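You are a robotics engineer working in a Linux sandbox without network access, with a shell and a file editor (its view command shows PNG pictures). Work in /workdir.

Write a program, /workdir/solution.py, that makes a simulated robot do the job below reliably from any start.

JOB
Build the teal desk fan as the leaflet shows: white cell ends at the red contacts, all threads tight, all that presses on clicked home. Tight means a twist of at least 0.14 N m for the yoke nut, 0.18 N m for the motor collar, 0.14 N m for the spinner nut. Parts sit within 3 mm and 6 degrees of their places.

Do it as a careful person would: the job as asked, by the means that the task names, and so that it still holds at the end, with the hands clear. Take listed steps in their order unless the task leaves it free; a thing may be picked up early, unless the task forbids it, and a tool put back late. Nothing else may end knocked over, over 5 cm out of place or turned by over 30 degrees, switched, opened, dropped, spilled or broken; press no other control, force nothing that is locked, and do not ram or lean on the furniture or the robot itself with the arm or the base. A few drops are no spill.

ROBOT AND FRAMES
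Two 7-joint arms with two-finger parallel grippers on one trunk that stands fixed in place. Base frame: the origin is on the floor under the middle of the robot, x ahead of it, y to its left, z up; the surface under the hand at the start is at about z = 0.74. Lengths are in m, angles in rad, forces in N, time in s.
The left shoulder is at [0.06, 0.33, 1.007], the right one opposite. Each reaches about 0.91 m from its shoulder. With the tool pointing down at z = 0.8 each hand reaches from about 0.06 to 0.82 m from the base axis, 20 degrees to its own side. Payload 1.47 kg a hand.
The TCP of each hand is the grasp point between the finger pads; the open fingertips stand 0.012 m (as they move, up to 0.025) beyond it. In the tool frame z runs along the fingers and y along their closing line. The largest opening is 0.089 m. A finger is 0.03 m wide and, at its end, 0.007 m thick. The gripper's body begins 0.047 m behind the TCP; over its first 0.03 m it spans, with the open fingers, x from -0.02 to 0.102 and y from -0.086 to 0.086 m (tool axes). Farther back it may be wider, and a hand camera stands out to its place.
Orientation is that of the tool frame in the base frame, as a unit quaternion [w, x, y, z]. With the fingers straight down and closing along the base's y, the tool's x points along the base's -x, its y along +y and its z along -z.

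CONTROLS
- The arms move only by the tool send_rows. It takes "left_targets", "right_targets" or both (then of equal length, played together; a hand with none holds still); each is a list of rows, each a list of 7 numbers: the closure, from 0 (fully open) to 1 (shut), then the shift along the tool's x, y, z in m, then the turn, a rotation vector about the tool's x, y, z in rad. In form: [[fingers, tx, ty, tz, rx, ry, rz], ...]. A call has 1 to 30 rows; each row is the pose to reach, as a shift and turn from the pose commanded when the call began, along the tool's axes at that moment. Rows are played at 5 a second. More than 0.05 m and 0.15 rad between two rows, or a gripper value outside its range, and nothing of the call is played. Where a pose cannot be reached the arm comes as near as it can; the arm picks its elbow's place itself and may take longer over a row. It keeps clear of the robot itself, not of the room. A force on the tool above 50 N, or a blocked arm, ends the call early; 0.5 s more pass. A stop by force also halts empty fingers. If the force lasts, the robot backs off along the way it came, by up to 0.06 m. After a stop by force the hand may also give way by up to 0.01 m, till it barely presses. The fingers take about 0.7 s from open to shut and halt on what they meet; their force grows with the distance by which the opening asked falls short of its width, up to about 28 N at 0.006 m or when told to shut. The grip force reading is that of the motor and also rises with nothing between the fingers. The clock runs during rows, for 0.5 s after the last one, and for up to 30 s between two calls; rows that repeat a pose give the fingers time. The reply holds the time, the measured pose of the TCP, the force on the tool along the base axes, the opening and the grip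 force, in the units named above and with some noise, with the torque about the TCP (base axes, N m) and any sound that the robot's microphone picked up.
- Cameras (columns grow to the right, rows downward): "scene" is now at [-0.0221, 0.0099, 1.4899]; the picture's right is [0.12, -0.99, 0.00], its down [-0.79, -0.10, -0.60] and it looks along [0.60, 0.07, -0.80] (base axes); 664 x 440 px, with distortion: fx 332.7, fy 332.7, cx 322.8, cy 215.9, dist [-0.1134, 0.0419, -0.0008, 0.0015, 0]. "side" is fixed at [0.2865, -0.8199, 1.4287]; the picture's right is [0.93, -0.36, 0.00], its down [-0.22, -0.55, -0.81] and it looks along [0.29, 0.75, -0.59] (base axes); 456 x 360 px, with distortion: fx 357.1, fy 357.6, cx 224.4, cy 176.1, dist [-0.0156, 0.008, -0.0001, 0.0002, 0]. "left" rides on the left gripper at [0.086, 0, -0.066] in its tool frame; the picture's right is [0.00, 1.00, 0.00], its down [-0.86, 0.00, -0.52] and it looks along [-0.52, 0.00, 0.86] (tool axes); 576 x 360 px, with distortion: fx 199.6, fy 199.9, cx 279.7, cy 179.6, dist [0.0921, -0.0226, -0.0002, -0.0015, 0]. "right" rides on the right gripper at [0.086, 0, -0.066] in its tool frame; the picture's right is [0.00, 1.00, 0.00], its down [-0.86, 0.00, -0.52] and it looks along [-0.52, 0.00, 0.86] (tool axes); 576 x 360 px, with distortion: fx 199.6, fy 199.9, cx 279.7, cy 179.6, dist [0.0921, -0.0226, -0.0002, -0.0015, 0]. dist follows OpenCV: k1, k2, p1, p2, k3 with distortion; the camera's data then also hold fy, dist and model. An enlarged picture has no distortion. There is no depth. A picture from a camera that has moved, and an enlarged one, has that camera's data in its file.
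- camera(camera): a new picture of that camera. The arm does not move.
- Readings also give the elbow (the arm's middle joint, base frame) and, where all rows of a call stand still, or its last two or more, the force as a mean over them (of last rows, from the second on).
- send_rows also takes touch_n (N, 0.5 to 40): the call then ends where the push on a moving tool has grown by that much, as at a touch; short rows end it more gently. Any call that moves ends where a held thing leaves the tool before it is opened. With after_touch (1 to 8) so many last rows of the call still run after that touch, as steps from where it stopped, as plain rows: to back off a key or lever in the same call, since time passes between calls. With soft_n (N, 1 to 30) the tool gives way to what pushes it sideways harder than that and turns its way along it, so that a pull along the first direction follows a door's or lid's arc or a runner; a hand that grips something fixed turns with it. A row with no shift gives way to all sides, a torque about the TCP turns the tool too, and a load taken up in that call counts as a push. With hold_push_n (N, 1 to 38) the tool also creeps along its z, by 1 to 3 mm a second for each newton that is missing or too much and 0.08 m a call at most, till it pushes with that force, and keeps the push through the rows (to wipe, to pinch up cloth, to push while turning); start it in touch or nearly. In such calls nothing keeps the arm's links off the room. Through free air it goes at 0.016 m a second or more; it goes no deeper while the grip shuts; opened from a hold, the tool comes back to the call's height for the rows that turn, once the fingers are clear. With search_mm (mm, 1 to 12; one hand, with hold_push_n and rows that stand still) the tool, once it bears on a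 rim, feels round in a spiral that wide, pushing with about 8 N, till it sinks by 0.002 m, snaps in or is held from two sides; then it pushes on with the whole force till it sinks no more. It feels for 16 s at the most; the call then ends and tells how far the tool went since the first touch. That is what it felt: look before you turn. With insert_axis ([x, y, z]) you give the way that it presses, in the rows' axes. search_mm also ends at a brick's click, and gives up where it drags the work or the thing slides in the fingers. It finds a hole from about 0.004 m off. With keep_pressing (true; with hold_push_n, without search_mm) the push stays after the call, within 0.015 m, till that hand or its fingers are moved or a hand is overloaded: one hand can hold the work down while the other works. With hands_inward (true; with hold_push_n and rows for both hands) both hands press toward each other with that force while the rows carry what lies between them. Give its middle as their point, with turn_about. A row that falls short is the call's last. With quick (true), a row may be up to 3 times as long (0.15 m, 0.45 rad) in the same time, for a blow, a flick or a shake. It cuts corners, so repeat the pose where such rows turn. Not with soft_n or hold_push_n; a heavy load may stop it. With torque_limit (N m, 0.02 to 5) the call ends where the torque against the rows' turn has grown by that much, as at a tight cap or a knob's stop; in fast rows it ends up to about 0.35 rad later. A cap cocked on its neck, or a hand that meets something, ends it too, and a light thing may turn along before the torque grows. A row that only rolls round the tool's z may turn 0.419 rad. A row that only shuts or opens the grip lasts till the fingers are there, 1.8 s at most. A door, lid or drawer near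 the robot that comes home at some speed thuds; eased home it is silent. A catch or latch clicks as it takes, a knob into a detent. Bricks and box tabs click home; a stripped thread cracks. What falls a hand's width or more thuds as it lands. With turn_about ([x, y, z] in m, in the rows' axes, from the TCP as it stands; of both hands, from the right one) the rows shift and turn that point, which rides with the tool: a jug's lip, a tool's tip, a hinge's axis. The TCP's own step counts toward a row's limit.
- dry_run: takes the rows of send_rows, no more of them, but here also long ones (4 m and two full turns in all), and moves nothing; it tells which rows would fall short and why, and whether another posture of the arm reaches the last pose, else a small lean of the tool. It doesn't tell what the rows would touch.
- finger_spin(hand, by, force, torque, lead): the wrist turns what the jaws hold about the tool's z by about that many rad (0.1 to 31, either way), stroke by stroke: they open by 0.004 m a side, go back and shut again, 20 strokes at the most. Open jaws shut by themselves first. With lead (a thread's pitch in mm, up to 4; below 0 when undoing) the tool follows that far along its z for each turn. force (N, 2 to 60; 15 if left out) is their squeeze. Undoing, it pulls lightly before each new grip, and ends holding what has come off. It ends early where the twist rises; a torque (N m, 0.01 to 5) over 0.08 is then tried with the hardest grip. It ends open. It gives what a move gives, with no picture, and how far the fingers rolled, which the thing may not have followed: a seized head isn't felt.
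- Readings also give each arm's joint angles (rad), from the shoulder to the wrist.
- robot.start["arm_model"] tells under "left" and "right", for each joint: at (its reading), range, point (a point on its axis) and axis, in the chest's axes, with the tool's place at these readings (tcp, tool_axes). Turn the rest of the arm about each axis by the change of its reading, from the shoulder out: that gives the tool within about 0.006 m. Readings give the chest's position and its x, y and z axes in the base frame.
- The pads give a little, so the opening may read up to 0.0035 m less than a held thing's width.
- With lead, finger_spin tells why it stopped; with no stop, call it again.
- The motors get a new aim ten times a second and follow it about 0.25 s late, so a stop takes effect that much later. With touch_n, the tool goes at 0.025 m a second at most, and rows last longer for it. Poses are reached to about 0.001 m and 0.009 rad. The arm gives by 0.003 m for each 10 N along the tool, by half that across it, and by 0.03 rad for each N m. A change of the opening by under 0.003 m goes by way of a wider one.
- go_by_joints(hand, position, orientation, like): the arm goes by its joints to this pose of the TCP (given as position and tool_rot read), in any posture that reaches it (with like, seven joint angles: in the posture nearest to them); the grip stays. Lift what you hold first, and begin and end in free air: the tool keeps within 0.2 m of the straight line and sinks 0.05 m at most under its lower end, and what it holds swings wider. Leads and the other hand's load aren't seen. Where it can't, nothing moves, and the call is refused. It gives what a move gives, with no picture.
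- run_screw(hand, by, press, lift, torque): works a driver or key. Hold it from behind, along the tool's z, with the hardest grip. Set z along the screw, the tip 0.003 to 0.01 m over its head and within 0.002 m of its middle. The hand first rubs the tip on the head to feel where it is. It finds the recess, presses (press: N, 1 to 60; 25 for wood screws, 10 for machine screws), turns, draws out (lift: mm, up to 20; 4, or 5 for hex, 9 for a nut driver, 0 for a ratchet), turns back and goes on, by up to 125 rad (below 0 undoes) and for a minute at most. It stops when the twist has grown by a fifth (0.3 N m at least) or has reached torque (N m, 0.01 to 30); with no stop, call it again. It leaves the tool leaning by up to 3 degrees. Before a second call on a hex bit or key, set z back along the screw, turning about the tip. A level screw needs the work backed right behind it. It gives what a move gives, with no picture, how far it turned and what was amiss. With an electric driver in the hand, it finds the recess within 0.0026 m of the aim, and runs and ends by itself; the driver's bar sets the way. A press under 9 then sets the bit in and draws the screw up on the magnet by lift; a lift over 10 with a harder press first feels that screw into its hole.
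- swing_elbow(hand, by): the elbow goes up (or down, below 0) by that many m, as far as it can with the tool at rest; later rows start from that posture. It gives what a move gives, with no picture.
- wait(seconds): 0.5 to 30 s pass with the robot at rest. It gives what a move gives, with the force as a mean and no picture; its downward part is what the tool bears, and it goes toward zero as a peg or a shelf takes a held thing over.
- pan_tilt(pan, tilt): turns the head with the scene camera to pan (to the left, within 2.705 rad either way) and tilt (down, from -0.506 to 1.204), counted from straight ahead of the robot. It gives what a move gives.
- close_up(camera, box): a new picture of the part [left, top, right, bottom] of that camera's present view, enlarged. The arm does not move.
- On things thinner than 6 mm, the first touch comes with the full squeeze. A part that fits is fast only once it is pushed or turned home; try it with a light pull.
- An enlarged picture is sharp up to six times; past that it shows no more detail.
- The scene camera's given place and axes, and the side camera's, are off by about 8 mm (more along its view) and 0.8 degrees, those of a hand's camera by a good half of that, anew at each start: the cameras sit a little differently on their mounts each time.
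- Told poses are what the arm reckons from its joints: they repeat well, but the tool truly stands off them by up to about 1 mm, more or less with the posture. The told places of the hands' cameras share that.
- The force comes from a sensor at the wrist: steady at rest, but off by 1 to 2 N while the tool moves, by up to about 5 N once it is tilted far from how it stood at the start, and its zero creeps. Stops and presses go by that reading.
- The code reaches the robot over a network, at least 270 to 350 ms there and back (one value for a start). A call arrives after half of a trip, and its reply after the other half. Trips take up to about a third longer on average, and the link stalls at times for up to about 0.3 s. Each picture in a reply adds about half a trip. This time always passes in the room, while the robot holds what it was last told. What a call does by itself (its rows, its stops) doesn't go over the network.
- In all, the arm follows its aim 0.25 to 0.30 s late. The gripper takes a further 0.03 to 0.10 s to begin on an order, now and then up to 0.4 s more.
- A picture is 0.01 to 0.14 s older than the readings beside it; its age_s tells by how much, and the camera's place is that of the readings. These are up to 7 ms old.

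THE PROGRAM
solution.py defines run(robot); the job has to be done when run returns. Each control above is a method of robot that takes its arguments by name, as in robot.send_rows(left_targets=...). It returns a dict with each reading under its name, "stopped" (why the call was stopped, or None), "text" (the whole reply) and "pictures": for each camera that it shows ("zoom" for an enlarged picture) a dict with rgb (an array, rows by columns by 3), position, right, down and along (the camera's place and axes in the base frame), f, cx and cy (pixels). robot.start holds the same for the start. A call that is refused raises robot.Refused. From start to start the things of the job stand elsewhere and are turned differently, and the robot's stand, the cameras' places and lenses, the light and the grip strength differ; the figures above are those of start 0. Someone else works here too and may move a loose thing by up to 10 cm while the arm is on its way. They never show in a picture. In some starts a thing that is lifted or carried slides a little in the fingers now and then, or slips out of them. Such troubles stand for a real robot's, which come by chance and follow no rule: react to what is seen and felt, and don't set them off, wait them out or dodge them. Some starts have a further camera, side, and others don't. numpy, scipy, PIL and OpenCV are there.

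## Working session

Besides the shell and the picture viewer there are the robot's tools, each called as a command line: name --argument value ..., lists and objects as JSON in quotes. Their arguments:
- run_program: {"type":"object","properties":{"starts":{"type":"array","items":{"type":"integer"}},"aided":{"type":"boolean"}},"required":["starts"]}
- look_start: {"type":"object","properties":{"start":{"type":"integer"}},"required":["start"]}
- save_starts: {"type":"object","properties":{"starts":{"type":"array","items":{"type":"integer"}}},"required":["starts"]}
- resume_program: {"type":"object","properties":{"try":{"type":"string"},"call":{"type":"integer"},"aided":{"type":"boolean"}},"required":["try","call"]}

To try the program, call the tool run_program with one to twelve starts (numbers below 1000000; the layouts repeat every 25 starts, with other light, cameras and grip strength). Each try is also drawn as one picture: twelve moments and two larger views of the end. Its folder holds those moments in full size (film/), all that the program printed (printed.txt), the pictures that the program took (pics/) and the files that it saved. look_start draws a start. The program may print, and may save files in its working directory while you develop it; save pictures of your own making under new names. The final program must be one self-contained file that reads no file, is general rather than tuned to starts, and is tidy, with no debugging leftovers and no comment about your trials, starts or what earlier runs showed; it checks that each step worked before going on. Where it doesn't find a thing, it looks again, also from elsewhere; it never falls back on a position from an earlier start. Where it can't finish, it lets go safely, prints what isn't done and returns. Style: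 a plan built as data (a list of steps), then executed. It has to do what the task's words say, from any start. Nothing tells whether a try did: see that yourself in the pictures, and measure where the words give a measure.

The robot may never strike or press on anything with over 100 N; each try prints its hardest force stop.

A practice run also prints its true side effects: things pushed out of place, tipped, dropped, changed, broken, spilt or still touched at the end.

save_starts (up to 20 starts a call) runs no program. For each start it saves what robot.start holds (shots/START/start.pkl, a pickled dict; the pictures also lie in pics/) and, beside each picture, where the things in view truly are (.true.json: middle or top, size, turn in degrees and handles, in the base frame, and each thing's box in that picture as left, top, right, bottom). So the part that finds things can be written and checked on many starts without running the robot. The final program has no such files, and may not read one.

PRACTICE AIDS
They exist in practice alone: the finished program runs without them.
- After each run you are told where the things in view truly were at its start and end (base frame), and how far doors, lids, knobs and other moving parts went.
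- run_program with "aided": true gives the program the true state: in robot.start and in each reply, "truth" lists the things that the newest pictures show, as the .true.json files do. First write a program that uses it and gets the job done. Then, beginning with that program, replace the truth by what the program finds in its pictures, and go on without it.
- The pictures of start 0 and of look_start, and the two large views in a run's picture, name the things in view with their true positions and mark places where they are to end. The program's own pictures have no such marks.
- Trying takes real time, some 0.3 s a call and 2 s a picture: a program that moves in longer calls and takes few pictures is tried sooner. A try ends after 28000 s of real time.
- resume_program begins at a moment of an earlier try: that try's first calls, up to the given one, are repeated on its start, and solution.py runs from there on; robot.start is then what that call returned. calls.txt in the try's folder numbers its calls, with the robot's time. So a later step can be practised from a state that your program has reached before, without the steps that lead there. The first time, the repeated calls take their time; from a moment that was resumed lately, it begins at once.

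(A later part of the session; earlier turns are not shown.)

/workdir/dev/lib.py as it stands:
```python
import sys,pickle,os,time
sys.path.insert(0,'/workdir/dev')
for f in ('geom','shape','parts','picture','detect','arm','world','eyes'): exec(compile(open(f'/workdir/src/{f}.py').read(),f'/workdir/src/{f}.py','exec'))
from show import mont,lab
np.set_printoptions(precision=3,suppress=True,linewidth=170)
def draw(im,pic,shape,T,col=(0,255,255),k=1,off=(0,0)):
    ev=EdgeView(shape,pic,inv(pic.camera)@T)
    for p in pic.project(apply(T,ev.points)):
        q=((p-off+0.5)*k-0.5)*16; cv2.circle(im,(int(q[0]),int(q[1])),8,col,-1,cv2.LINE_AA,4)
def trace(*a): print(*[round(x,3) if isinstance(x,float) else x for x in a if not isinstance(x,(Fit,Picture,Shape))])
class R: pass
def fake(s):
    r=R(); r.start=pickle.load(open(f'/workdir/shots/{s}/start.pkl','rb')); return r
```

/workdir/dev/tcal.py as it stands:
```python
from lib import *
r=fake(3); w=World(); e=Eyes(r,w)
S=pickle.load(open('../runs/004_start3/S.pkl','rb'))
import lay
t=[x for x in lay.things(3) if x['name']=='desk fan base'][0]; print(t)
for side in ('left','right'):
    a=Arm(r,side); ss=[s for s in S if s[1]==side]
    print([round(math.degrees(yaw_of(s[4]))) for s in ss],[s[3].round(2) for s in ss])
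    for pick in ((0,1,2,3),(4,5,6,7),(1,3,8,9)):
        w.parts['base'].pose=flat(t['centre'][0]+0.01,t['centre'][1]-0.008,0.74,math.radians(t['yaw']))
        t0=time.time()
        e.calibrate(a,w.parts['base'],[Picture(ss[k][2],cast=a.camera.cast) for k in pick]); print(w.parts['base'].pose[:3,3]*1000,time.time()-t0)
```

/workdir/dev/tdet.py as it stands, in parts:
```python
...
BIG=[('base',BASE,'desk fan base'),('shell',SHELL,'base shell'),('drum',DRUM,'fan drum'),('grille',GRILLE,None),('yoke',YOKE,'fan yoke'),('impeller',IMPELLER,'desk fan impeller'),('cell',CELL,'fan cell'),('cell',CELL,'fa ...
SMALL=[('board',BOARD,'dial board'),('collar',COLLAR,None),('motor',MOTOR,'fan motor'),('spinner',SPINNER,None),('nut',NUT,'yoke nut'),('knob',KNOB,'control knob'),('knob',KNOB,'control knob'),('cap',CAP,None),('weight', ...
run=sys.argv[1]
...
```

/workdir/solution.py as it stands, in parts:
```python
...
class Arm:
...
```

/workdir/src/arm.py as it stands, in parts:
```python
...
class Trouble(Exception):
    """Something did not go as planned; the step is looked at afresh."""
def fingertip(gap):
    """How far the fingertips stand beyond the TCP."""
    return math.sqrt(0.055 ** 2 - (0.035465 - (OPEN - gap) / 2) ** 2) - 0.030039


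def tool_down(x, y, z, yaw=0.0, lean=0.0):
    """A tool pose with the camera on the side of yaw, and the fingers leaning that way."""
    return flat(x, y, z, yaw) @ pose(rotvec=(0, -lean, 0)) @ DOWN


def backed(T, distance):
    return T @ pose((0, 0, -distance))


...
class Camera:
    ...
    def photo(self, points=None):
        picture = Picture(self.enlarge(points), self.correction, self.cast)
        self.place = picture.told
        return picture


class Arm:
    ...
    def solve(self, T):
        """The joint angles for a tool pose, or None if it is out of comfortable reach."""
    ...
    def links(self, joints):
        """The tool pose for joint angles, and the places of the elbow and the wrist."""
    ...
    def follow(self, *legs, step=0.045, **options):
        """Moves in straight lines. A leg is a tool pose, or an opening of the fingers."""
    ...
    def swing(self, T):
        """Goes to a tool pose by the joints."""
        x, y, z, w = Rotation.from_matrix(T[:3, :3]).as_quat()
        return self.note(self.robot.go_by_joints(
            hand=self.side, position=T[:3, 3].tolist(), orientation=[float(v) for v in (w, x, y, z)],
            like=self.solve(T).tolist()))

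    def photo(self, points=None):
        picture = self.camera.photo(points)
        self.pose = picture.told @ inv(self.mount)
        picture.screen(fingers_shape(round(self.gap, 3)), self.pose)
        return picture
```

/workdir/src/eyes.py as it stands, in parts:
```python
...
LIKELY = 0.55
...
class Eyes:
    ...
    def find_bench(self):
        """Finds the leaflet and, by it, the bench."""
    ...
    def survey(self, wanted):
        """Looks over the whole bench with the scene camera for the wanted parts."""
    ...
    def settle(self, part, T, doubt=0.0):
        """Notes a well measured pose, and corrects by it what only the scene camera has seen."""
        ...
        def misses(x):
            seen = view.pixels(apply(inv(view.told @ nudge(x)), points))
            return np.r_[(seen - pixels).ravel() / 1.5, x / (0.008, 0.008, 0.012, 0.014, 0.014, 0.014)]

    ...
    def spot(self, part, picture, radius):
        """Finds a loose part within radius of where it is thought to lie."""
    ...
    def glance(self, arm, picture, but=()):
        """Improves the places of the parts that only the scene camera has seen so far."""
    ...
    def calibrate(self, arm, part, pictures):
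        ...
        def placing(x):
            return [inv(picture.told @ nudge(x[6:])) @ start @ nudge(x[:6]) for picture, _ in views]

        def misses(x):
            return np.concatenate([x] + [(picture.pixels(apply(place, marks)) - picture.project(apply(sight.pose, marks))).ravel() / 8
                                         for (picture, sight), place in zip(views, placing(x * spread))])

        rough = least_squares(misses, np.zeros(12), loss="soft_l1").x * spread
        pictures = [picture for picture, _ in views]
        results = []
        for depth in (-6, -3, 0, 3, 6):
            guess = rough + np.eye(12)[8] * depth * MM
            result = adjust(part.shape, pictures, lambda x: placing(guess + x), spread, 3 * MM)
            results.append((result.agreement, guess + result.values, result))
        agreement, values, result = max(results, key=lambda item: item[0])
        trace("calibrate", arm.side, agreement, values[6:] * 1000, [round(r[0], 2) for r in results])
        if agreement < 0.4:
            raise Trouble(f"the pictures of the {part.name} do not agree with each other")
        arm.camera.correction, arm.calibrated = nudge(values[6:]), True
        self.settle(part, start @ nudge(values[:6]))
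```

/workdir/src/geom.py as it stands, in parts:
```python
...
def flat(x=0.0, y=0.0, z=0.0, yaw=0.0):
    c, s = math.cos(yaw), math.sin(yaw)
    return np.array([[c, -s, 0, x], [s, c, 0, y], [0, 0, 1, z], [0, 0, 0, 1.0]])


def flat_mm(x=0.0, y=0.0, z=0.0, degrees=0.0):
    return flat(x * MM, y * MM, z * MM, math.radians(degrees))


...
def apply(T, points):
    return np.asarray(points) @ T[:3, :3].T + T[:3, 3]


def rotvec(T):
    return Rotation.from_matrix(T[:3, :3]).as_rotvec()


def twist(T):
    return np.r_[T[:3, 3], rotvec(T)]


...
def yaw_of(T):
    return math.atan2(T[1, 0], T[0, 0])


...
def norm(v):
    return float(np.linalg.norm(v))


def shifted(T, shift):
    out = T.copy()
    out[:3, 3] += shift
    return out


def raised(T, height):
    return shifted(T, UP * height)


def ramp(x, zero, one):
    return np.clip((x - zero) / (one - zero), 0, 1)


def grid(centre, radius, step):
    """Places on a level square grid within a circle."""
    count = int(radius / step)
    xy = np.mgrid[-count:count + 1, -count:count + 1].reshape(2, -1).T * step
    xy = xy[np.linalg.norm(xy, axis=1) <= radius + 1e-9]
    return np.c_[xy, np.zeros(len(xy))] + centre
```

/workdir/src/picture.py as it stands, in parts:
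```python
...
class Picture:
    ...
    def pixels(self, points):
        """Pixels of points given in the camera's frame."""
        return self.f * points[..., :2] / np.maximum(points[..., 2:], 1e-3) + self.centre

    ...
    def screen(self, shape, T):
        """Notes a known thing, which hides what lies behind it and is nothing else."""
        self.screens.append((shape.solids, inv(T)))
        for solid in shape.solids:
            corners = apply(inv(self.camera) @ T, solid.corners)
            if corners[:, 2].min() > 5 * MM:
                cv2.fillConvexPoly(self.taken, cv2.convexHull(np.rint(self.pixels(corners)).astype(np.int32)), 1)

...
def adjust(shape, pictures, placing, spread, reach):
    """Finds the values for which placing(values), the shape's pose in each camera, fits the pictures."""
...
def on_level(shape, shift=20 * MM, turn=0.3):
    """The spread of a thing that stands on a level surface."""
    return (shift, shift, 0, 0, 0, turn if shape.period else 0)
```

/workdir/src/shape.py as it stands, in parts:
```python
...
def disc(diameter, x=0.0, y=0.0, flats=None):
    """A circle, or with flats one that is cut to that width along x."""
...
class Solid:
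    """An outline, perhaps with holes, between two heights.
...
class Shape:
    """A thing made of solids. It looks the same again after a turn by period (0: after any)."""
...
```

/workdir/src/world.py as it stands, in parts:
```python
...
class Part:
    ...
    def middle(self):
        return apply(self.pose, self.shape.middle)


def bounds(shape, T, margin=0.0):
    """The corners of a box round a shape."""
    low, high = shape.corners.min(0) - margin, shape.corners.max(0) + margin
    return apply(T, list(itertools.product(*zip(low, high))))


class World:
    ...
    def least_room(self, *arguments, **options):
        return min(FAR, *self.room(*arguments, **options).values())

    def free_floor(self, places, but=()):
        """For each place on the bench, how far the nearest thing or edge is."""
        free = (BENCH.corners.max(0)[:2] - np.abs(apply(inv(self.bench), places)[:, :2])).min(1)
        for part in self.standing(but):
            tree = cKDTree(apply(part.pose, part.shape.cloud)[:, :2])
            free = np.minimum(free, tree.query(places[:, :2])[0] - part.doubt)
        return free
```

```bash
cd /workdir/src; python - <<'E'
s=open('eyes.py').read()
a=s.index('        results = []\n        for depth');b=s.index('        trace("calibrate"')
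s=s[:a]+'''        sight_line = np.mean([apply(place, part.shape.middle) for place in placing(rough)], 0)
        guesses = [rough + np.r_[np.zeros(6), sight_line / norm(sight_line) * depth * MM, 0, 0, 0] for depth in range(-12, 13, 3)]
        for _ in range(2):
            results = [(adjust(part.shape, pictures, lambda x: placing(guess + x), spread, 2.5 * MM), guess) for guess in guesses]
            result, guess = max(results, key=lambda item: item[0].agreement)
            agreement, values = result.agreement, guess + result.values
            guesses = [values]
'''+s[b:]
s=s.replace(', [round(r[0], 2) for r in results])',')')
open('eyes.py','w').write(s)
E
cat > grips.py <<'E'


# --------------------------------------------------------------------------
# Ways to take hold of the parts
# --------------------------------------------------------------------------

@dataclass(frozen=True)
class Grip:
    """The fingers close on width round the place at, their tips as low as tip (mm, in the part's frame).

    turns are the sides (degrees) on which the hand's camera may be.
    """
    width: float
    tip: float
    turns: tuple = (0,)
    at: tuple = (0, 0)
    cost: float = 0.0

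    def tool(self, turn, lean=0.0):
        """The tool's pose in the part's frame."""
        heel = 11.5 * min(1.0, lean / 0.6)
        height = self.tip + (15.5 - heel) * math.sin(lean)
        tips = tool_down(self.at[0] * MM, self.at[1] * MM, height * MM, math.radians(turn), lean)
        return tips @ pose((heel * MM, 0, -fingertip(self.width * MM)))


EVERY_SIDE = tuple(range(0, 360, 15))

FITTING_GRIPS = {
    BASE: [Grip(73.3, 12.5, (90, 270), (0, -4))],
    WEIGHT: [Grip(64, 10.5, (0,)), Grip(12, 12, (90,), cost=0.5)],
    CELL: [Grip(18.4, 3.5, (0, 180))],
    BOARD: [Grip(49.7, 15, (90,)), Grip(21.2, 7, (0,), cost=1.0)],
    SHELL: [Grip(8, 33.5, EVERY_SIDE, (0, 14))],
    KNOB: [Grip(20, 3)],
    YOKE: [Grip(8, 68, (90, 270), (76, 0))],
    NUT: [Grip(30, 4)],
    DRUM: [Grip(38, 7, (90,)), Grip(38, 7, (60, 75, 105, 120), cost=0.5), Grip(38, 7, (0, 30, 150), cost=1.0)],
    CLIP: [Grip(30.7, 4, (0, 180), (6, 0))],
    MOTOR: [Grip(21.6, 17.5, (90,))],
    COLLAR: [Grip(46.3, 4)],
    IMPELLER: [Grip(26, 12.7, (0, 18, 36, 54))],
    SPINNER: [Grip(22.4, 2.5)],
    GRILLE: [Grip(42.2, 25)],
    CAP: [Grip(37.5, 6.5)],
}

FETCHING_GRIPS = {
    **FITTING_GRIPS,
    WEIGHT: [Grip(12, 3, (90,)), Grip(64, 3, (0,), cost=0.3)],
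    BOARD: [Grip(49.7, 12, (90,)), Grip(21.2, 3, (0,))],
    YOKE: [Grip(8, 55, (90, 270), (76, 0)), Grip(26, 55, (0, 180), (76, 0), cost=0.3)],
    DRUM: [Grip(38, 6, EVERY_SIDE[:12])],
    CLIP: [Grip(12.6, 2.5, (90,)), Grip(30.7, 2.5, (0,))],
    MOTOR: [Grip(21.6, 4, (90,)), Grip(27.6, 4, (0, 15, 30, 150, 165))],
    CAP: [Grip(37.5, 2.5)],
}


def likenesses(shape, T):
    """The poses in which a shape looks as it does at T."""
    step = shape.period or math.radians(15)
    return [T @ flat(yaw=k * step) for k in range(round(2 * math.pi / step))]


@dataclass
class Grasp:
    arm: Arm
    part: Part
    tool: np.ndarray
    hold: np.ndarray
    width: float
    gap: float
    cost: float

    @property
    def depth(self):
        """How far the hand must draw back for its fingertips to be clear of the part."""
        return fingertip(self.width) - apply(self.hold, self.part.shape.corners)[:, 2].min()

    @property
    def lookout(self):
        return backed(self.tool, max(self.depth + 0.035, 0.9 * self.part.shape.radius + 0.01))
E
cat > handler.py <<'E'


# --------------------------------------------------------------------------
# Handling: getting about, picking up, setting down
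# --------------------------------------------------------------------------

LEANS = tuple(math.radians(degrees) for degrees in (0, 15, 28, 38, 46, 53))


class Handler:
    def __init__(self, robot):
        self.world = World()
        self.eyes = Eyes(robot, self.world)
        self.arms = [Arm(robot, "left"), Arm(robot, "right")]
        self.site = np.array([0.37, 0.0, TABLE_Z])

    # Getting about

    @staticmethod
    def lifted(arm, T, level):
        """The pose raised to a level, and drawn in as far as the arm needs."""
        T = raised(T, max(0.0, level - T[2, 3]))
        inward = (arm.shoulder - T[:3, 3]) * (1, 1, 0)
        for k in range(20):
            if arm.solve(shifted(T, inward * 0.02 * k)) is not None:
                return shifted(T, inward * 0.02 * k)
        return None

    def passable(self, arm, start, end, need):
        """Whether the way by the joints from start to end keeps clear of everything."""
        load, but = ((arm.held.shape, arm.hold), [arm.held]) if arm.held else (None, [])
        first, last = (self.world.room(arm, arm.links(q)[0], arm.gap, but, load, q) for q in (start, end))
        count = int(max(np.abs(end - start)[:6].max() / 0.035, abs(end[6] - start[6]) / 0.15)) + 2
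        for q in np.linspace(start, end, count + 1)[1:-1]:
            for thing, distance in self.world.room(arm, arm.links(q)[0], arm.gap, but, load, q).items():
                if distance < min(need, first.get(thing, FAR) - 1.5 * MM, last.get(thing, FAR) - 1.5 * MM):
                    return False
        return True

    def route(self, arm, goal, need):
        load, but = ((arm.held.shape, arm.hold), [arm.held]) if arm.held else (None, [])
        for level in (0, 0.83, 0.86, 0.89, 0.92, 0.95, 0.98, 1.02, 1.06, 1.12, 1.2):
            up, over = (self.lifted(arm, T, level) if level > T[2, 3] + 0.01 else None for T in (arm.pose, goal))
            for stops in ([over], [up], [up, over]) if level else ([],):
                if any(T is None or self.world.least_room(arm, T, arm.gap, but, load) < need for T in stops):
                    continue
                joints = [arm.joints] + [arm.solve(T) for T in stops + [goal]]
                if all(self.passable(arm, a, b, need) for a, b in zip(joints, joints[1:])):
                    return stops + [goal]
        return None

    def travel(self, arm, goal):
        """Brings a hand to a pose in free air by a clear way, with the other arm out of its way."""
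        for other in self.arms:
            if other is not arm and goal is not arm.rest:
                self.park(other)
        if arm.solve(goal) is None:
            raise Trouble(f"the {arm.side} arm cannot reach its next place")
        stops = self.route(arm, goal, 0.02) or self.route(arm, goal, 0.008)
        if not stops:
            raise Trouble(f"the {arm.side} arm has no clear way")
        for T in stops:
            self.check(arm, arm.swing(T))

    def park(self, arm):
        if norm(arm.pose[:3, 3] - arm.rest[:3, 3]) > 0.02:
            self.travel(arm, arm.rest)

    def check(self, arm, reply):
        """Raises Trouble if a move in free air was cut short or the part has left the hand."""
        if arm.held and arm.gap < arm.width - 4.5 * MM:
            part, arm.held = arm.held, None
            part.pose, part.pixel = None, None
            raise Trouble(f"the {part.name} has slipped out of the fingers")
        if reply["stopped"]:
            raise Trouble(f"the {arm.side} arm was stopped: {reply['stopped']}")

    def steer(self, arm, T, *legs, within=0.25 * MM):
        """Moves through free air to a pose and trims what the arm misses it by."""
        self.check(arm, arm.follow(*legs, T))
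        for _ in range(2):
            miss = twist(inv(arm.pose) @ T)
            trace("steer", miss * 1000)
            if norm(miss[:2]) > within or norm(miss[3:]) > 20 * within:
                self.check(arm, arm.follow(T))
            else:
                break

    # The hand cameras

    def calibrate(self, arm, part):
        pictures = []
        self.park(next(other for other in self.arms if other is not arm))
        toward = math.atan2(*(part.middle - arm.shoulder)[1::-1])
        for roll, ahead, aside in ((-2.4, 0.05, 0.0), (-0.8, 0.02, 0.05), (0.8, 0.07, -0.05), (2.4, 0.03, 0.0)):
            T = tool_down(*part.middle[:2], TABLE_Z + 0.14, toward + roll * arm.sign) @ pose((ahead - 0.05, aside, 0))
            views = (self.lifted(arm, T, TABLE_Z + height) for height in (0.14, 0.17, 0.2))
            T = next((T for T in views if T is not None and self.world.least_room(arm, T, OPEN) > 0.015), None)
            if T is not None:
                self.travel(arm, T)
                pictures.append(arm.photo(bounds(part.shape, part.pose, part.doubt + 0.015)))
        self.eyes.calibrate(arm, part, pictures)
        self.eyes.glance(arm, arm.photo(), [part])

    # Picking up

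    def grasps(self, arm, part, grips, leans=(0.0,)):
        """The grasps that the arm can reach, whatever stands in their way."""
        if arm.sign * part.middle[1] < -0.14:
            return
        for T, grip, lean in itertools.product(likenesses(part.shape, part.pose), grips, leans):
            for turn in grip.turns:
                hold = inv(grip.tool(turn, lean))
                grasp = Grasp(arm, part, T @ inv(hold), hold, grip.width * MM, 0.0, grip.cost + 2 * lean)
                joints, lookout = arm.solve(grasp.tool), arm.solve(grasp.lookout)
                if joints is not None and lookout is not None and abs(joints[6] - lookout[6]) < 1:
                    grasp.cost += 0.1 * joints[6] ** 2 + 0.3 * abs(joints[4]) + 2 * norm(grasp.tool[:2, 3] - arm.shoulder[:2])
                    yield grasp

    def hindrances(self, grasp):
        """What is in the way of a grasp; sets how far the fingers open for it, and adds the cost of a tight fit."""
        arm, part = grasp.arm, grasp.part
        for spare, cost in ((8 * MM, 0.0), (4 * MM, 0.5)):
            grasp.gap = min(OPEN, grasp.width + 2 * spare)
            rooms = [self.world.room(arm, backed(grasp.tool, back), grasp.gap) for back in (0, 0.025, 0.05)]
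            rooms.append(self.world.room(arm, grasp.lookout, OPEN))
            rooms.append(self.world.room(arm, raised(grasp.tool, 0.02), grasp.width, [part]))
            least = {thing: min(room.get(thing, FAR) for room in rooms) for thing in set().union(*rooms)}
            least[part] = least.get(part, FAR) + part.doubt + 2 * MM
            least[None] += 0.0 if least[None] < 3 * MM else FAR
            if part.shape is CELL:
                least[self.world.parts["rack"]] = least.get(self.world.parts["rack"], FAR) + self.world.parts["rack"].doubt + 2 * MM
            blocking = {thing for thing, distance in least.items() if distance < 2 * MM}
            if not blocking:
                grasp.cost += cost + 1.5 * ramp(min(d for thing, d in least.items() if thing is not part), 0.015, 0)
                break
        return blocking

    def best_grasp(self, grasps):
        best = None
        for grasp in sorted(grasps, key=lambda grasp: grasp.cost):
            if best and grasp.cost >= best.cost:
                break
            if not self.hindrances(grasp) and (not best or grasp.cost < best.cost):
                best = grasp
        return best

    def look_at(self, arm, part):
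        """Measures a loose part from where the hand is; False if it is not where it was."""
        picture = arm.photo(bounds(part.shape, part.pose, part.doubt + 0.035))
        sight = self.eyes.spot(part, picture, 1.5 * part.doubt + 8 * MM)
        if sight.score < LIKELY:
            part.pose, part.pixel = None, None
            raise Trouble(f"the {part.name} is not where it was seen")
        self.eyes.settle(part, sight.pose)
        self.eyes.glance(arm, picture, [part])

    def pick(self, options):
        """Picks a part up by the best of the grasps that options() gives, as seen from close by."""
        grasp = self.best_grasp(options())
        for _ in range(4):
            if grasp is None:
                return None
            arm, part, lookout = grasp.arm, grasp.part, grasp.lookout
            self.travel(arm, lookout)
            self.look_at(arm, part)
            grasps = list(options())
            for other in grasps:
                turn = norm(rotvec(inv(lookout) @ other.tool))
                other.near = other.arm is arm and other.part is part and turn < 0.5 and norm((other.lookout - lookout)[:3, 3]) < 0.04
                other.cost += turn if other.near else 3
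            grasp = self.best_grasp(grasps)
            if grasp and grasp.near:
                self.take(grasp)
                return arm
        return None

    def take(self, grasp):
        arm, part = grasp.arm, grasp.part
        self.steer(arm, backed(grasp.tool, grasp.depth + 8 * MM), grasp.gap, within=0.7 * MM)
        reply = arm.follow(grasp.tool, touch_n=7)
        trace("approach", part.name, twist(inv(arm.pose) @ grasp.tool) * 1000, arm.force)
        if not reply["stopped"]:
            arm.follow(0.0)
        trace("shut", part.name, arm.gap * 1000, grasp.width * 1000, arm.force, reply["stopped"])
        if reply["stopped"] or not -4 * MM < arm.gap - grasp.width < 1.5 * MM:
            arm.follow(grasp.gap, grasp.lookout, OPEN)
            part.doubt = 0.01
            raise Trouble(f"the fingers did not get the {part.name}")
        arm.held, arm.hold, arm.width = part, inv(arm.pose) @ grasp.tool @ grasp.hold, grasp.width
        arm.hold[1, 3] = grasp.hold[1, 3]
        self.check(arm, arm.follow(raised(arm.pose, 0.025)))

    # Setting down

    def let_go(self, arm, spare=5 * MM, back=None):
        """Opens the fingers a little, draws them off the part and opens them fully."""
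        part, arm.held = arm.held, None
        part.pose, part.doubt, part.pixel = arm.pose @ arm.hold, 1.5 * MM, None
        back = back or fingertip(arm.width) - apply(arm.hold, part.shape.corners)[:, 2].min() + 0.025
        arm.follow(min(OPEN, arm.width + 2 * spare), backed(arm.pose, back))
        arm.follow(OPEN)

    def set_down(self, arm, T):
        """Sets what the hand holds on the bench at T."""
        tool = T @ inv(arm.hold)
        self.travel(arm, raised(tool, 0.02))
        arm.follow(raised(tool, -2.5 * MM), touch_n=3, step=3 * MM)
        trace("set down", (arm.pose - tool)[:3, 3] * 1000, arm.force)
        part = arm.held
        self.let_go(arm)
        part.pose, part.doubt = T, 3 * MM

    def resting_place(self, arm):
        """A free place on the bench for what the hand holds, from which an upright hand can take it again."""
        part = arm.held
        places = self.world.places(0.02)
        reach = np.linalg.norm(places[:, :2] - arm.shoulder[:2], axis=1)
        radius = np.linalg.norm(part.shape.corners[:, :2], axis=1).max()
        free = self.world.free_floor(places, [part]) - radius
        off_site = np.linalg.norm(places - self.site, axis=1) - radius
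        cost = np.abs(reach - 0.5) + 4 * np.maximum(0, 0.07 - free) + 3 * np.maximum(0, 0.2 - off_site)
        cost += 0.3 * np.linalg.norm(places - arm.pose[:3, 3], axis=1) + np.maximum(0, -arm.sign * places[:, 1])
        usable = (free > 0.02) & (off_site > 0.12) & (reach > 0.33) & (reach < 0.64)
        heading = math.atan2(*(arm.pose[:3, 0] + arm.pose[:3, 2])[1::-1]) - yaw_of(arm.pose @ arm.hold)
        for place in places[usable][np.argsort(cost[usable])][:60]:
            toward = math.atan2(*(place - arm.shoulder)[1::-1])
            for turn in (0, 0.5, -0.5, 1.2, -1.2):
                T = flat(*place, toward + turn - heading)
                tool = T @ inv(arm.hold)
                rooms = [self.world.room(arm, at, OPEN, [part]) for at in (tool, raised(tool, 0.02), backed(tool, 0.06))]
                if all(distance > (0.015 if thing else 0) for room in rooms for thing, distance in room.items()):
                    return T
        raise Trouble(f"there is no free place for the {part.name}")

    def fetch(self, part, depth=0):
        """Brings a part that is too far off or hemmed in to a free place, after whatever is in the way."""
        def options():
            return [grasp for arm in self.arms for grasp in self.grasps(arm, part, FETCHING_GRIPS[part.shape], LEANS)]

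        arm = self.pick(options)
        if arm:
            return self.set_down(arm, self.resting_place(arm))
        loose = set(self.world.loose()) - {part}
        blocking = [things for things in map(self.hindrances, sorted(options(), key=lambda grasp: grasp.cost)) if things <= loose]
        if not blocking or depth > 1:
            raise Trouble(f"the {part.name} cannot be reached")
        for other in min(blocking, key=len):
            self.fetch(other, depth + 1)
E
cat > builder.py <<'E'


# --------------------------------------------------------------------------
# Building the fan
# --------------------------------------------------------------------------

@dataclass(frozen=True)
class Step:
    """A part, the part that it goes on, its place there, and how it is put in.

    It first meets its host entry above that place. From view (back, up) the hand's camera sees both.
    """
    title: str
    shape: Shape
    action: str
    host: str = None
    place: np.ndarray = None
    entry: float = 0.0
    view: tuple = (0.0, 0.03)
    mark: Shape = None
    force: float = 0.0
    spare: float = 4 * MM
    torque: float = 0.0


class Builder(Handler):
    def prepare(self):
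        self.world.bench = flat(0.62, 0, TABLE_Z)
        for arm in self.arms:
            arm.swing(arm.rest)
        self.eyes.find_bench()
        self.eyes.survey(list(self.world.parts.values()))

    def choose_site(self, base):
        places = grid(self.site, 0.12, 0.01)
        free = self.world.free_floor(places, [base])
        edge = apply(inv(self.world.bench), places)[:, 0] - BENCH.corners[:, 0].min()
        inner = np.where(edge < free + 1e-6, self.world.free_floor(places, [base]), free)
        cost = np.linalg.norm(places - self.site, axis=1) + 3 * np.maximum(0, 0.135 - inner) + 10 * np.maximum(0, 0.11 - inner)
        self.site = places[np.argmin(cost)]
        trace("site", self.site, free[np.argmin(cost)])

    def set_up(self, step):
        """Stands the base where both hands can work on it."""
        base = self.world.parts["base"]
        first, second = sorted(self.arms, key=lambda arm: norm(arm.shoulder - base.middle))
        if not first.calibrated:
            self.calibrate(first, base)
        self.choose_site(base)
        T = flat(*self.site, -math.pi / 2)
        arm = self.pick(lambda: self.fitting_grasps([first], [base], T))
        self.set_down(arm, T)
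        self.calibrate(second, base)
        base.fitted = True

    def placings(self, arm, shape, hold, width, T):
        """Costs and tool poses that put a part so held at T, cheapest first."""
        found = []
        for like in likenesses(shape, T):
            tool = like @ inv(hold)
            joints = arm.solve(tool)
            if joints is not None:
                room = self.world.room(arm, tool, min(OPEN, width + 4 * MM), [part for part in self.world.loose() if part.shape is shape])
                least = min(distance + (thing.doubt if thing else FAR) for thing, distance in room.items())
                if least > -0.5 * MM:
                    found.append((0.1 * joints[6] ** 2 + 0.3 * abs(yaw_of(tool)), like))
        return sorted(found, key=lambda item: item[0])

    def fitting_grasps(self, arms, parts, T):
        """Grasps with an upright hand after which the part can be put at T."""
        costs = {}
        for arm, part in itertools.product(arms, parts):
            for grasp in self.grasps(arm, part, FITTING_GRIPS[part.shape]):
                key = (arm, grasp.hold.tobytes())
                if key not in costs:
                    costs[key] = [cost for cost, _ in self.placings(arm, part.shape, grasp.hold, grasp.width, T)]
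                if costs[key]:
                    grasp.cost += costs[key][0] + 0.5 * (norm(arm.pose[:3, 3] - arm.rest[:3, 3]) < 0.02)
                    yield grasp

    def bring(self, step):
        """Picks up a part for the step."""
        T = self.world.parts[step.host].pose @ step.place
        for _ in range(4):
            parts = [part for part in self.world.loose() if part.shape is step.shape]
            arm = self.pick(lambda: self.fitting_grasps(self.arms, parts, T))
            if arm:
                return arm
            self.fetch(min(parts, key=lambda part: min(norm(part.middle - arm.shoulder) for arm in self.arms)))
        raise Trouble(f"the {step.title} cannot be taken up")

    def sight_up(self, arm, step):
        """Looks at the part in the hand and at its place; gives the tool pose that puts it there."""
        part, host = arm.held, self.world.parts[step.host]
        like = self.placings(arm, part.shape, arm.hold, arm.width, host.pose @ step.place)[0][1]
        place = inv(host.pose) @ like
        self.travel(arm, like @ inv(arm.hold) @ pose((-step.view[0], 0, -step.entry - step.view[1])))
        picture = arm.photo(bounds(part.shape, arm.pose @ arm.hold, 8 * MM))
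        contact = arm.pose @ pose((0, 0, fingertip(arm.width) - 5 * MM))
        spread = (2 * MM, 0.4 * MM, 1 * MM, 0.004, 0.03, 0.01)
        held = fit(part.shape, [picture], arm.pose @ arm.hold, spread, 2 * MM, contact)
        trace("held", part.name, held.agreement, held.values * 1000, held, picture, part.shape)
        arm.hold = inv(arm.pose) @ held.pose
        mark = step.mark or host.shape
        picture = arm.photo(bounds(mark, host.pose, 8 * MM))
        picture.screen(part.shape, arm.pose @ arm.hold)
        for other in self.world.fan():
            if other is not host:
                picture.screen(other.shape, other.pose)
        sight = fit(mark, [picture], host.pose, on_level(mark, 2 * MM, 0.02), 2.5 * MM)
        trace("host", host.name, sight.agreement, sight.values * 1000, sight, picture, mark)
        if not step.mark:
            host.pose = sight.pose
        return sight.pose @ place @ inv(arm.hold)

    def lower(self, arm, step, goal):
        """Lowers the part into its place until it bears; gives how much too high it stands."""
        self.steer(arm, raised(goal, step.entry + 3 * MM), raised(goal, step.entry + 0.6 * step.view[1]))
        reply = arm.follow(raised(goal, -3 * MM), touch_n=4, step=3 * MM)
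        trace("lower", (arm.pose - goal)[:3, 3] * 1000, arm.force, reply["text"])
        return arm.pose[2, 3] - goal[2, 3]

    def put_in(self, step):
        arm = self.bring(step)
        goal = self.sight_up(arm, step)
        self.lower(arm, step, goal)
        for k in range(3):
            reply = arm.follow(raised(arm.pose, -3 * MM), step=1.5 * MM)
            trace("press", (arm.pose - goal)[:3, 3] * 1000, arm.force, reply["text"][-150:] if "click" in reply["text"] else "")
            if abs(arm.force[2]) > step.force:
                break
        arm.follow(raised(arm.pose, (abs(arm.force[2]) - 3) * 0.3 * MM))
        trace("eased", (arm.pose - goal)[:3, 3] * 1000, arm.force)
        part = arm.held
        self.let_go(arm, step.spare)
        part.fitted, part.doubt = True, 0.0
        picture = arm.photo(bounds(part.shape, part.pose, 15 * MM))
        for other in self.world.fan():
            if other is not part:
                picture.screen(other.shape, other.pose)
        sight = fit(part.shape, [picture], part.pose, on_level(part.shape, 2 * MM, 0.02), 2 * MM)
        trace("after", part.name, sight.agreement, twist(inv(self.world.parts[step.host].pose) @ sight.pose) * 1000, sight, picture, part.shape)
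        part.pose = sight.pose


SHAFTS = [Shape(0, Solid(disc(5.7, 22 * k), 20, 36, side=0.6, foot=0)) for k in BOTH]

PLAN = [
    Step("base", BASE, "set_up"),
    *(Step("weight", WEIGHT, "put_in", "base", flat_mm(51.8 * k, 14, 4), 8 * MM, force=20, spare=1.7 * MM) for k in BOTH),
    *(Step("cell", CELL, "put_in", "base", flat_mm(0, y, 7.6), 14 * MM, force=20, spare=1.7 * MM) for y in CELL_ROWS),
    Step("dial board", BOARD, "put_in", "base", flat_mm(0, -42, 7), 6 * MM, force=20),
    Step("shell", SHELL, "put_in", "base", flat_mm(0, 0, 5), 40 * MM, (0.09, 0.03), force=30),
]


def run(robot):
    builder = Builder(robot)
    for number, step in enumerate(dev_steps(builder)):
        for attempt in range(2):
            try:
                getattr(builder, step.action)(step)
                break
            except Trouble as trouble:
                print(f"{step.title}: {trouble}")
                return
E
cat > ../dev/hooks.py <<'E'


# ---- development only ----
import os, pickle, time, json, traceback
np.set_printoptions(precision=2, suppress=True, linewidth=200)
DEV = dict(calls=0, clock=0.0, n=0, t0=time.time())
CONFIG = __CONFIG__
LOG = open('log.txt', 'w')


def trace(*a):
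    pic = next((x for x in a if isinstance(x, Picture)), None)
    sight = next((x for x in a if isinstance(x, Fit)), None)
    shape = next((x for x in a if isinstance(x, Shape)), None)
    tag = ''
    if pic is not None and sight is not None and a[0] != 'seen':
        DEV['n'] += 1
        tag = f"#{DEV['n']}"
        os.makedirs('fits', exist_ok=True)
        im = cv2.resize(pic.rgb[..., ::-1].astype(np.uint8), None, fx=1.5, fy=1.5, interpolation=cv2.INTER_CUBIC)
        view = sight.views[0]
        to_camera = inv(pic.camera) @ sight.pose
        if len(view.points):
            good = (np.abs(view.misses(to_camera)) < 1.5 * max(1, 0.25 * MM / view.grain)) & (view.weight > 0)
            for p, ok in zip(pic.pixels(apply(to_camera, view.points)), good):
                q = ((p + 0.5) * 1.5 - 0.5) * 16
                cv2.circle(im, (int(q[0]), int(q[1])), 12, (0, 255, 255) if ok else (255, 0, 255), -1, cv2.LINE_AA, 4)
        cv2.putText(im, f'{tag} {a[0]} {a[1]}', (4, 16), 0, 0.55, (0, 255, 255), 1)
        cv2.imwrite(f"fits/{DEV['n']:03d}_{a[0]}_{a[1]}.jpg", im, [1, 92])
        names = {v: k for k, v in globals().items() if isinstance(v, Shape)}
        pickle.dump(dict(rgb=pic.rgb.astype(np.uint8), told=pic.told, camera=pic.camera, f=pic.f, centre=pic.centre, cast=pic.cast,
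                         pose=sight.pose, shape=names.get(shape), call=DEV['calls'],
                         screens=[(next((n for s, n in names.items() if s.solids is solids), None), inv(b)) for solids, b in pic.screens],
                         arms=[(x.pose, x.gap) for x in DEV['builder'].arms]),
                    open(f"fits/{DEV['n']:03d}.pkl", 'wb'))
    words = [f'{x:.2f}' if isinstance(x, float) else str(x) for x in a if not isinstance(x, (Picture, Fit, Shape))]
    LOG.write(f"[{DEV['calls']} {DEV['clock']:.0f}s] {' '.join(words)} {tag}\n")
    LOG.flush()


class Counted:
    def __init__(self, robot):
        self.robot, self.Refused = robot, robot.Refused
        self.start = robot.start

    def __getattr__(self, name):
        def call(**kw):
            DEV['calls'] += 1
            reply = getattr(self.robot, name)(**kw)
            DEV['clock'] = reply.get('clock', DEV['clock'])
            DEV['reply'] = reply
            with open('replies.txt', 'a') as f:
                f.write(f"[{DEV['calls']}] {name} {({k: v for k, v in kw.items() if 'targets' not in k})} {[(len(v), np.round(v[-1], 4).tolist()) for k, v in kw.items() if 'targets' in k]}\n{reply['text']}\n")
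            if reply.get('truth'):
                DEV['truth'] = reply['truth']
            return reply
        return call


class Saver(pickle.Pickler):
    def persistent_id(self, x):
        if isinstance(x, Counted):
            return 'robot'
        if isinstance(x, Shape):
            return next(k for k, v in globals().items() if v is x)
        if isinstance(x, type) and globals().get(x.__name__) is x:
            return x.__name__
        return None


class Loader(pickle.Unpickler):
    def persistent_load(self, k):
        return DEV['robot'] if k == 'robot' else globals()[k]


def checkpoint(builder, number, name):
    view = builder.eyes.survey_view
    if view is not None:
        view.rgb = view.smooth = view.taken = None
        view.clues, view.screens = {}, []
    Saver(open(f'ck_{name}.pkl', 'wb')).dump((builder.__dict__, number, DEV['calls']))
    trace('CHECKPOINT', name, 'call', DEV['calls'], 'real', round(time.time() - DEV['t0']))


def dev_steps(builder):
    DEV['builder'] = builder
    first = 0
    if CONFIG.get('resume'):
        state, first, DEV['calls'] = Loader(open(CONFIG['resume'], 'rb')).load()
        builder.__dict__.update(state)
    else:
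        builder.prepare()
    for number in range(first, min(len(PLAN), CONFIG.get('until', 99))):
        checkpoint(builder, number, number)
        trace('=== STEP', number, PLAN[number].title)
        yield PLAN[number]
    checkpoint(builder, number + 1, number + 1)


_run = run


def run(robot):
    DEV['robot'] = Counted(robot)
    if CONFIG.get('resume'):
        DEV['robot'].start = pickle.load(open('/workdir/shots/0/start.pkl', 'rb'))
    try:
        _run(DEV['robot'])
    except Exception:
        print(traceback.format_exc()[-1200:])
    print('calls', DEV['calls'], 'real', round(time.time() - DEV['t0']), 'cpu', round(time.process_time()))
E
cat > ../dev/build.py <<'E'
import sys,re
# build.py [resume=path] [until=N] [extra=file] | final
FILES=('geom','shape','parts','picture','detect','arm','world','eyes','grips','handler','builder')
src=''.join(open(f'/workdir/src/{f}.py').read() for f in FILES)
cfg={k:(int(v) if v.isdigit() else v) for k,v in (a.split('=') for a in sys.argv[1:])}
if 'resume' in cfg: cfg['resume']='/workdir/runs/'+cfg['resume']
src+=open('/workdir/dev/hooks.py').read().replace('__CONFIG__',repr(cfg))
if 'extra' in cfg: src+=open('/workdir/dev/'+cfg['extra']).read()
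compile(src,'solution.py','exec')
open('/workdir/solution.py','w').write(src)
E
cd ../dev; python tcal.py | grep -v spot; python build.py
```

```text
{'name': 'desk fan base', 'centre': [0.597, -0.029, 0.75], 'size': [0.138, 0.128, 0.021], 'yaw': -88.0, 'tilt': 0, 'foot_top_z': [0.74, 0.761], 'box': [142, 160, 221, 211]}
[-30, -100, -170, 40, 110, 110, -170, -100, -10, -170] [array([ 0.55, -0.  ,  0.88]), array([0.61, 0.02, 0.88]), array([ 0.65, -0.02,  0.88]), array([ 0.56, -0.06,  0.88]), array([ 0.61, -0.08,  0.88]), array([0.59, 0.  , 0.85]), array([ 0.56, -0.03,  0.85]), array([ 0.59, -0.06,  0.85]), array([ 0.63, -0.03,  0.85]), array([ 0.57, -0.03,  0.98])]
calibrate left 0.792 [ 2.427 -0.852  7.694 -7.253 -6.29  -4.475]
[596.587 -28.    740.   ] 2.425184726715088
calibrate left 0.737 [ 2.123 -0.213  8.006 -1.969 -3.838 -8.254]
[596.522 -27.705 740.   ] 3.2469635009765625
calibrate left 0.764 [ 2.526  0.612  8.215  1.186 -7.454 -2.984]
[596.762 -27.981 740.   ] 2.4906458854675293
[30, 100, 170, -40, -110, -110, 170, 100, 10, 170] [array([ 0.55, -0.05,  0.88]), array([ 0.61, -0.08,  0.88]), array([ 0.65, -0.04,  0.88]), array([0.56, 0.  , 0.88]), array([0.61, 0.02, 0.88]), array([ 0.59, -0.06,  0.85]), array([ 0.56, -0.02,  0.85]), array([0.59, 0.  , 0.85]), array([ 0.63, -0.02,  0.85]), array([ 0.57, -0.02,  0.98])]
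calibrate right 0.773 [-0.544 -3.082 -1.474  1.335 -1.794 -2.624]
[596.707 -29.142 740.   ] 2.155991554260254
calibrate right 0.757 [-0.362 -3.867 -1.347 -0.457 -2.707 -0.142]
[596.648 -29.064 740.   ] 2.656160593032837
calibrate right 0.758 [ 0.123 -2.86  -1.228  3.19  -4.539 -4.338]
[596.782 -29.108 740.   ] 2.364225149154663
```

```bash
cd /workdir; ls; ls src dev runs; wc -l src/*.py dev/*.py
```

```text
dev
pics
runs
shots
solution.py
src
start0
v
dev:
base.py
build.py
cal3.pkl
chroma.py
hooks.py
kin.py
lay.py
leaf.py
lib.py
meas.py
mont.py
px.py
rect.py
room.py
show.py
tab.py
tcal.py
tdet.py
tik.py

runs:
003_start3
004_start3
005_start3
006_start3
007_start0
007_start1
007_start10
007_start11
007_start12
007_start2
007_start4
007_start5
007_start6
007_start7
007_start8
007_start9

src:
arm.py
builder.py
detect.py
eyes.py
geom.py
grips.py
handler.py
parts.py
picture.py
shape.py
world.py
   184 src/arm.py
   166 src/builder.py
   210 src/detect.py
   136 src/eyes.py
    97 src/geom.py
    83 src/grips.py
   249 src/handler.py
   104 src/parts.py
   167 src/picture.py
   181 src/shape.py
   100 src/world.py
    80 dev/base.py
    10 dev/build.py
    16 dev/chroma.py
   111 dev/hooks.py
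    25 dev/kin.py
    36 dev/lay.py
     9 dev/leaf.py
    13 dev/lib.py
    61 dev/meas.py
    13 dev/mont.py
     9 dev/px.py
    17 dev/rect.py
    13 dev/room.py
    13 dev/show.py
     7 dev/tab.py
    12 dev/tcal.py
    41 dev/tdet.py
    17 dev/tik.py
  2180 total
```

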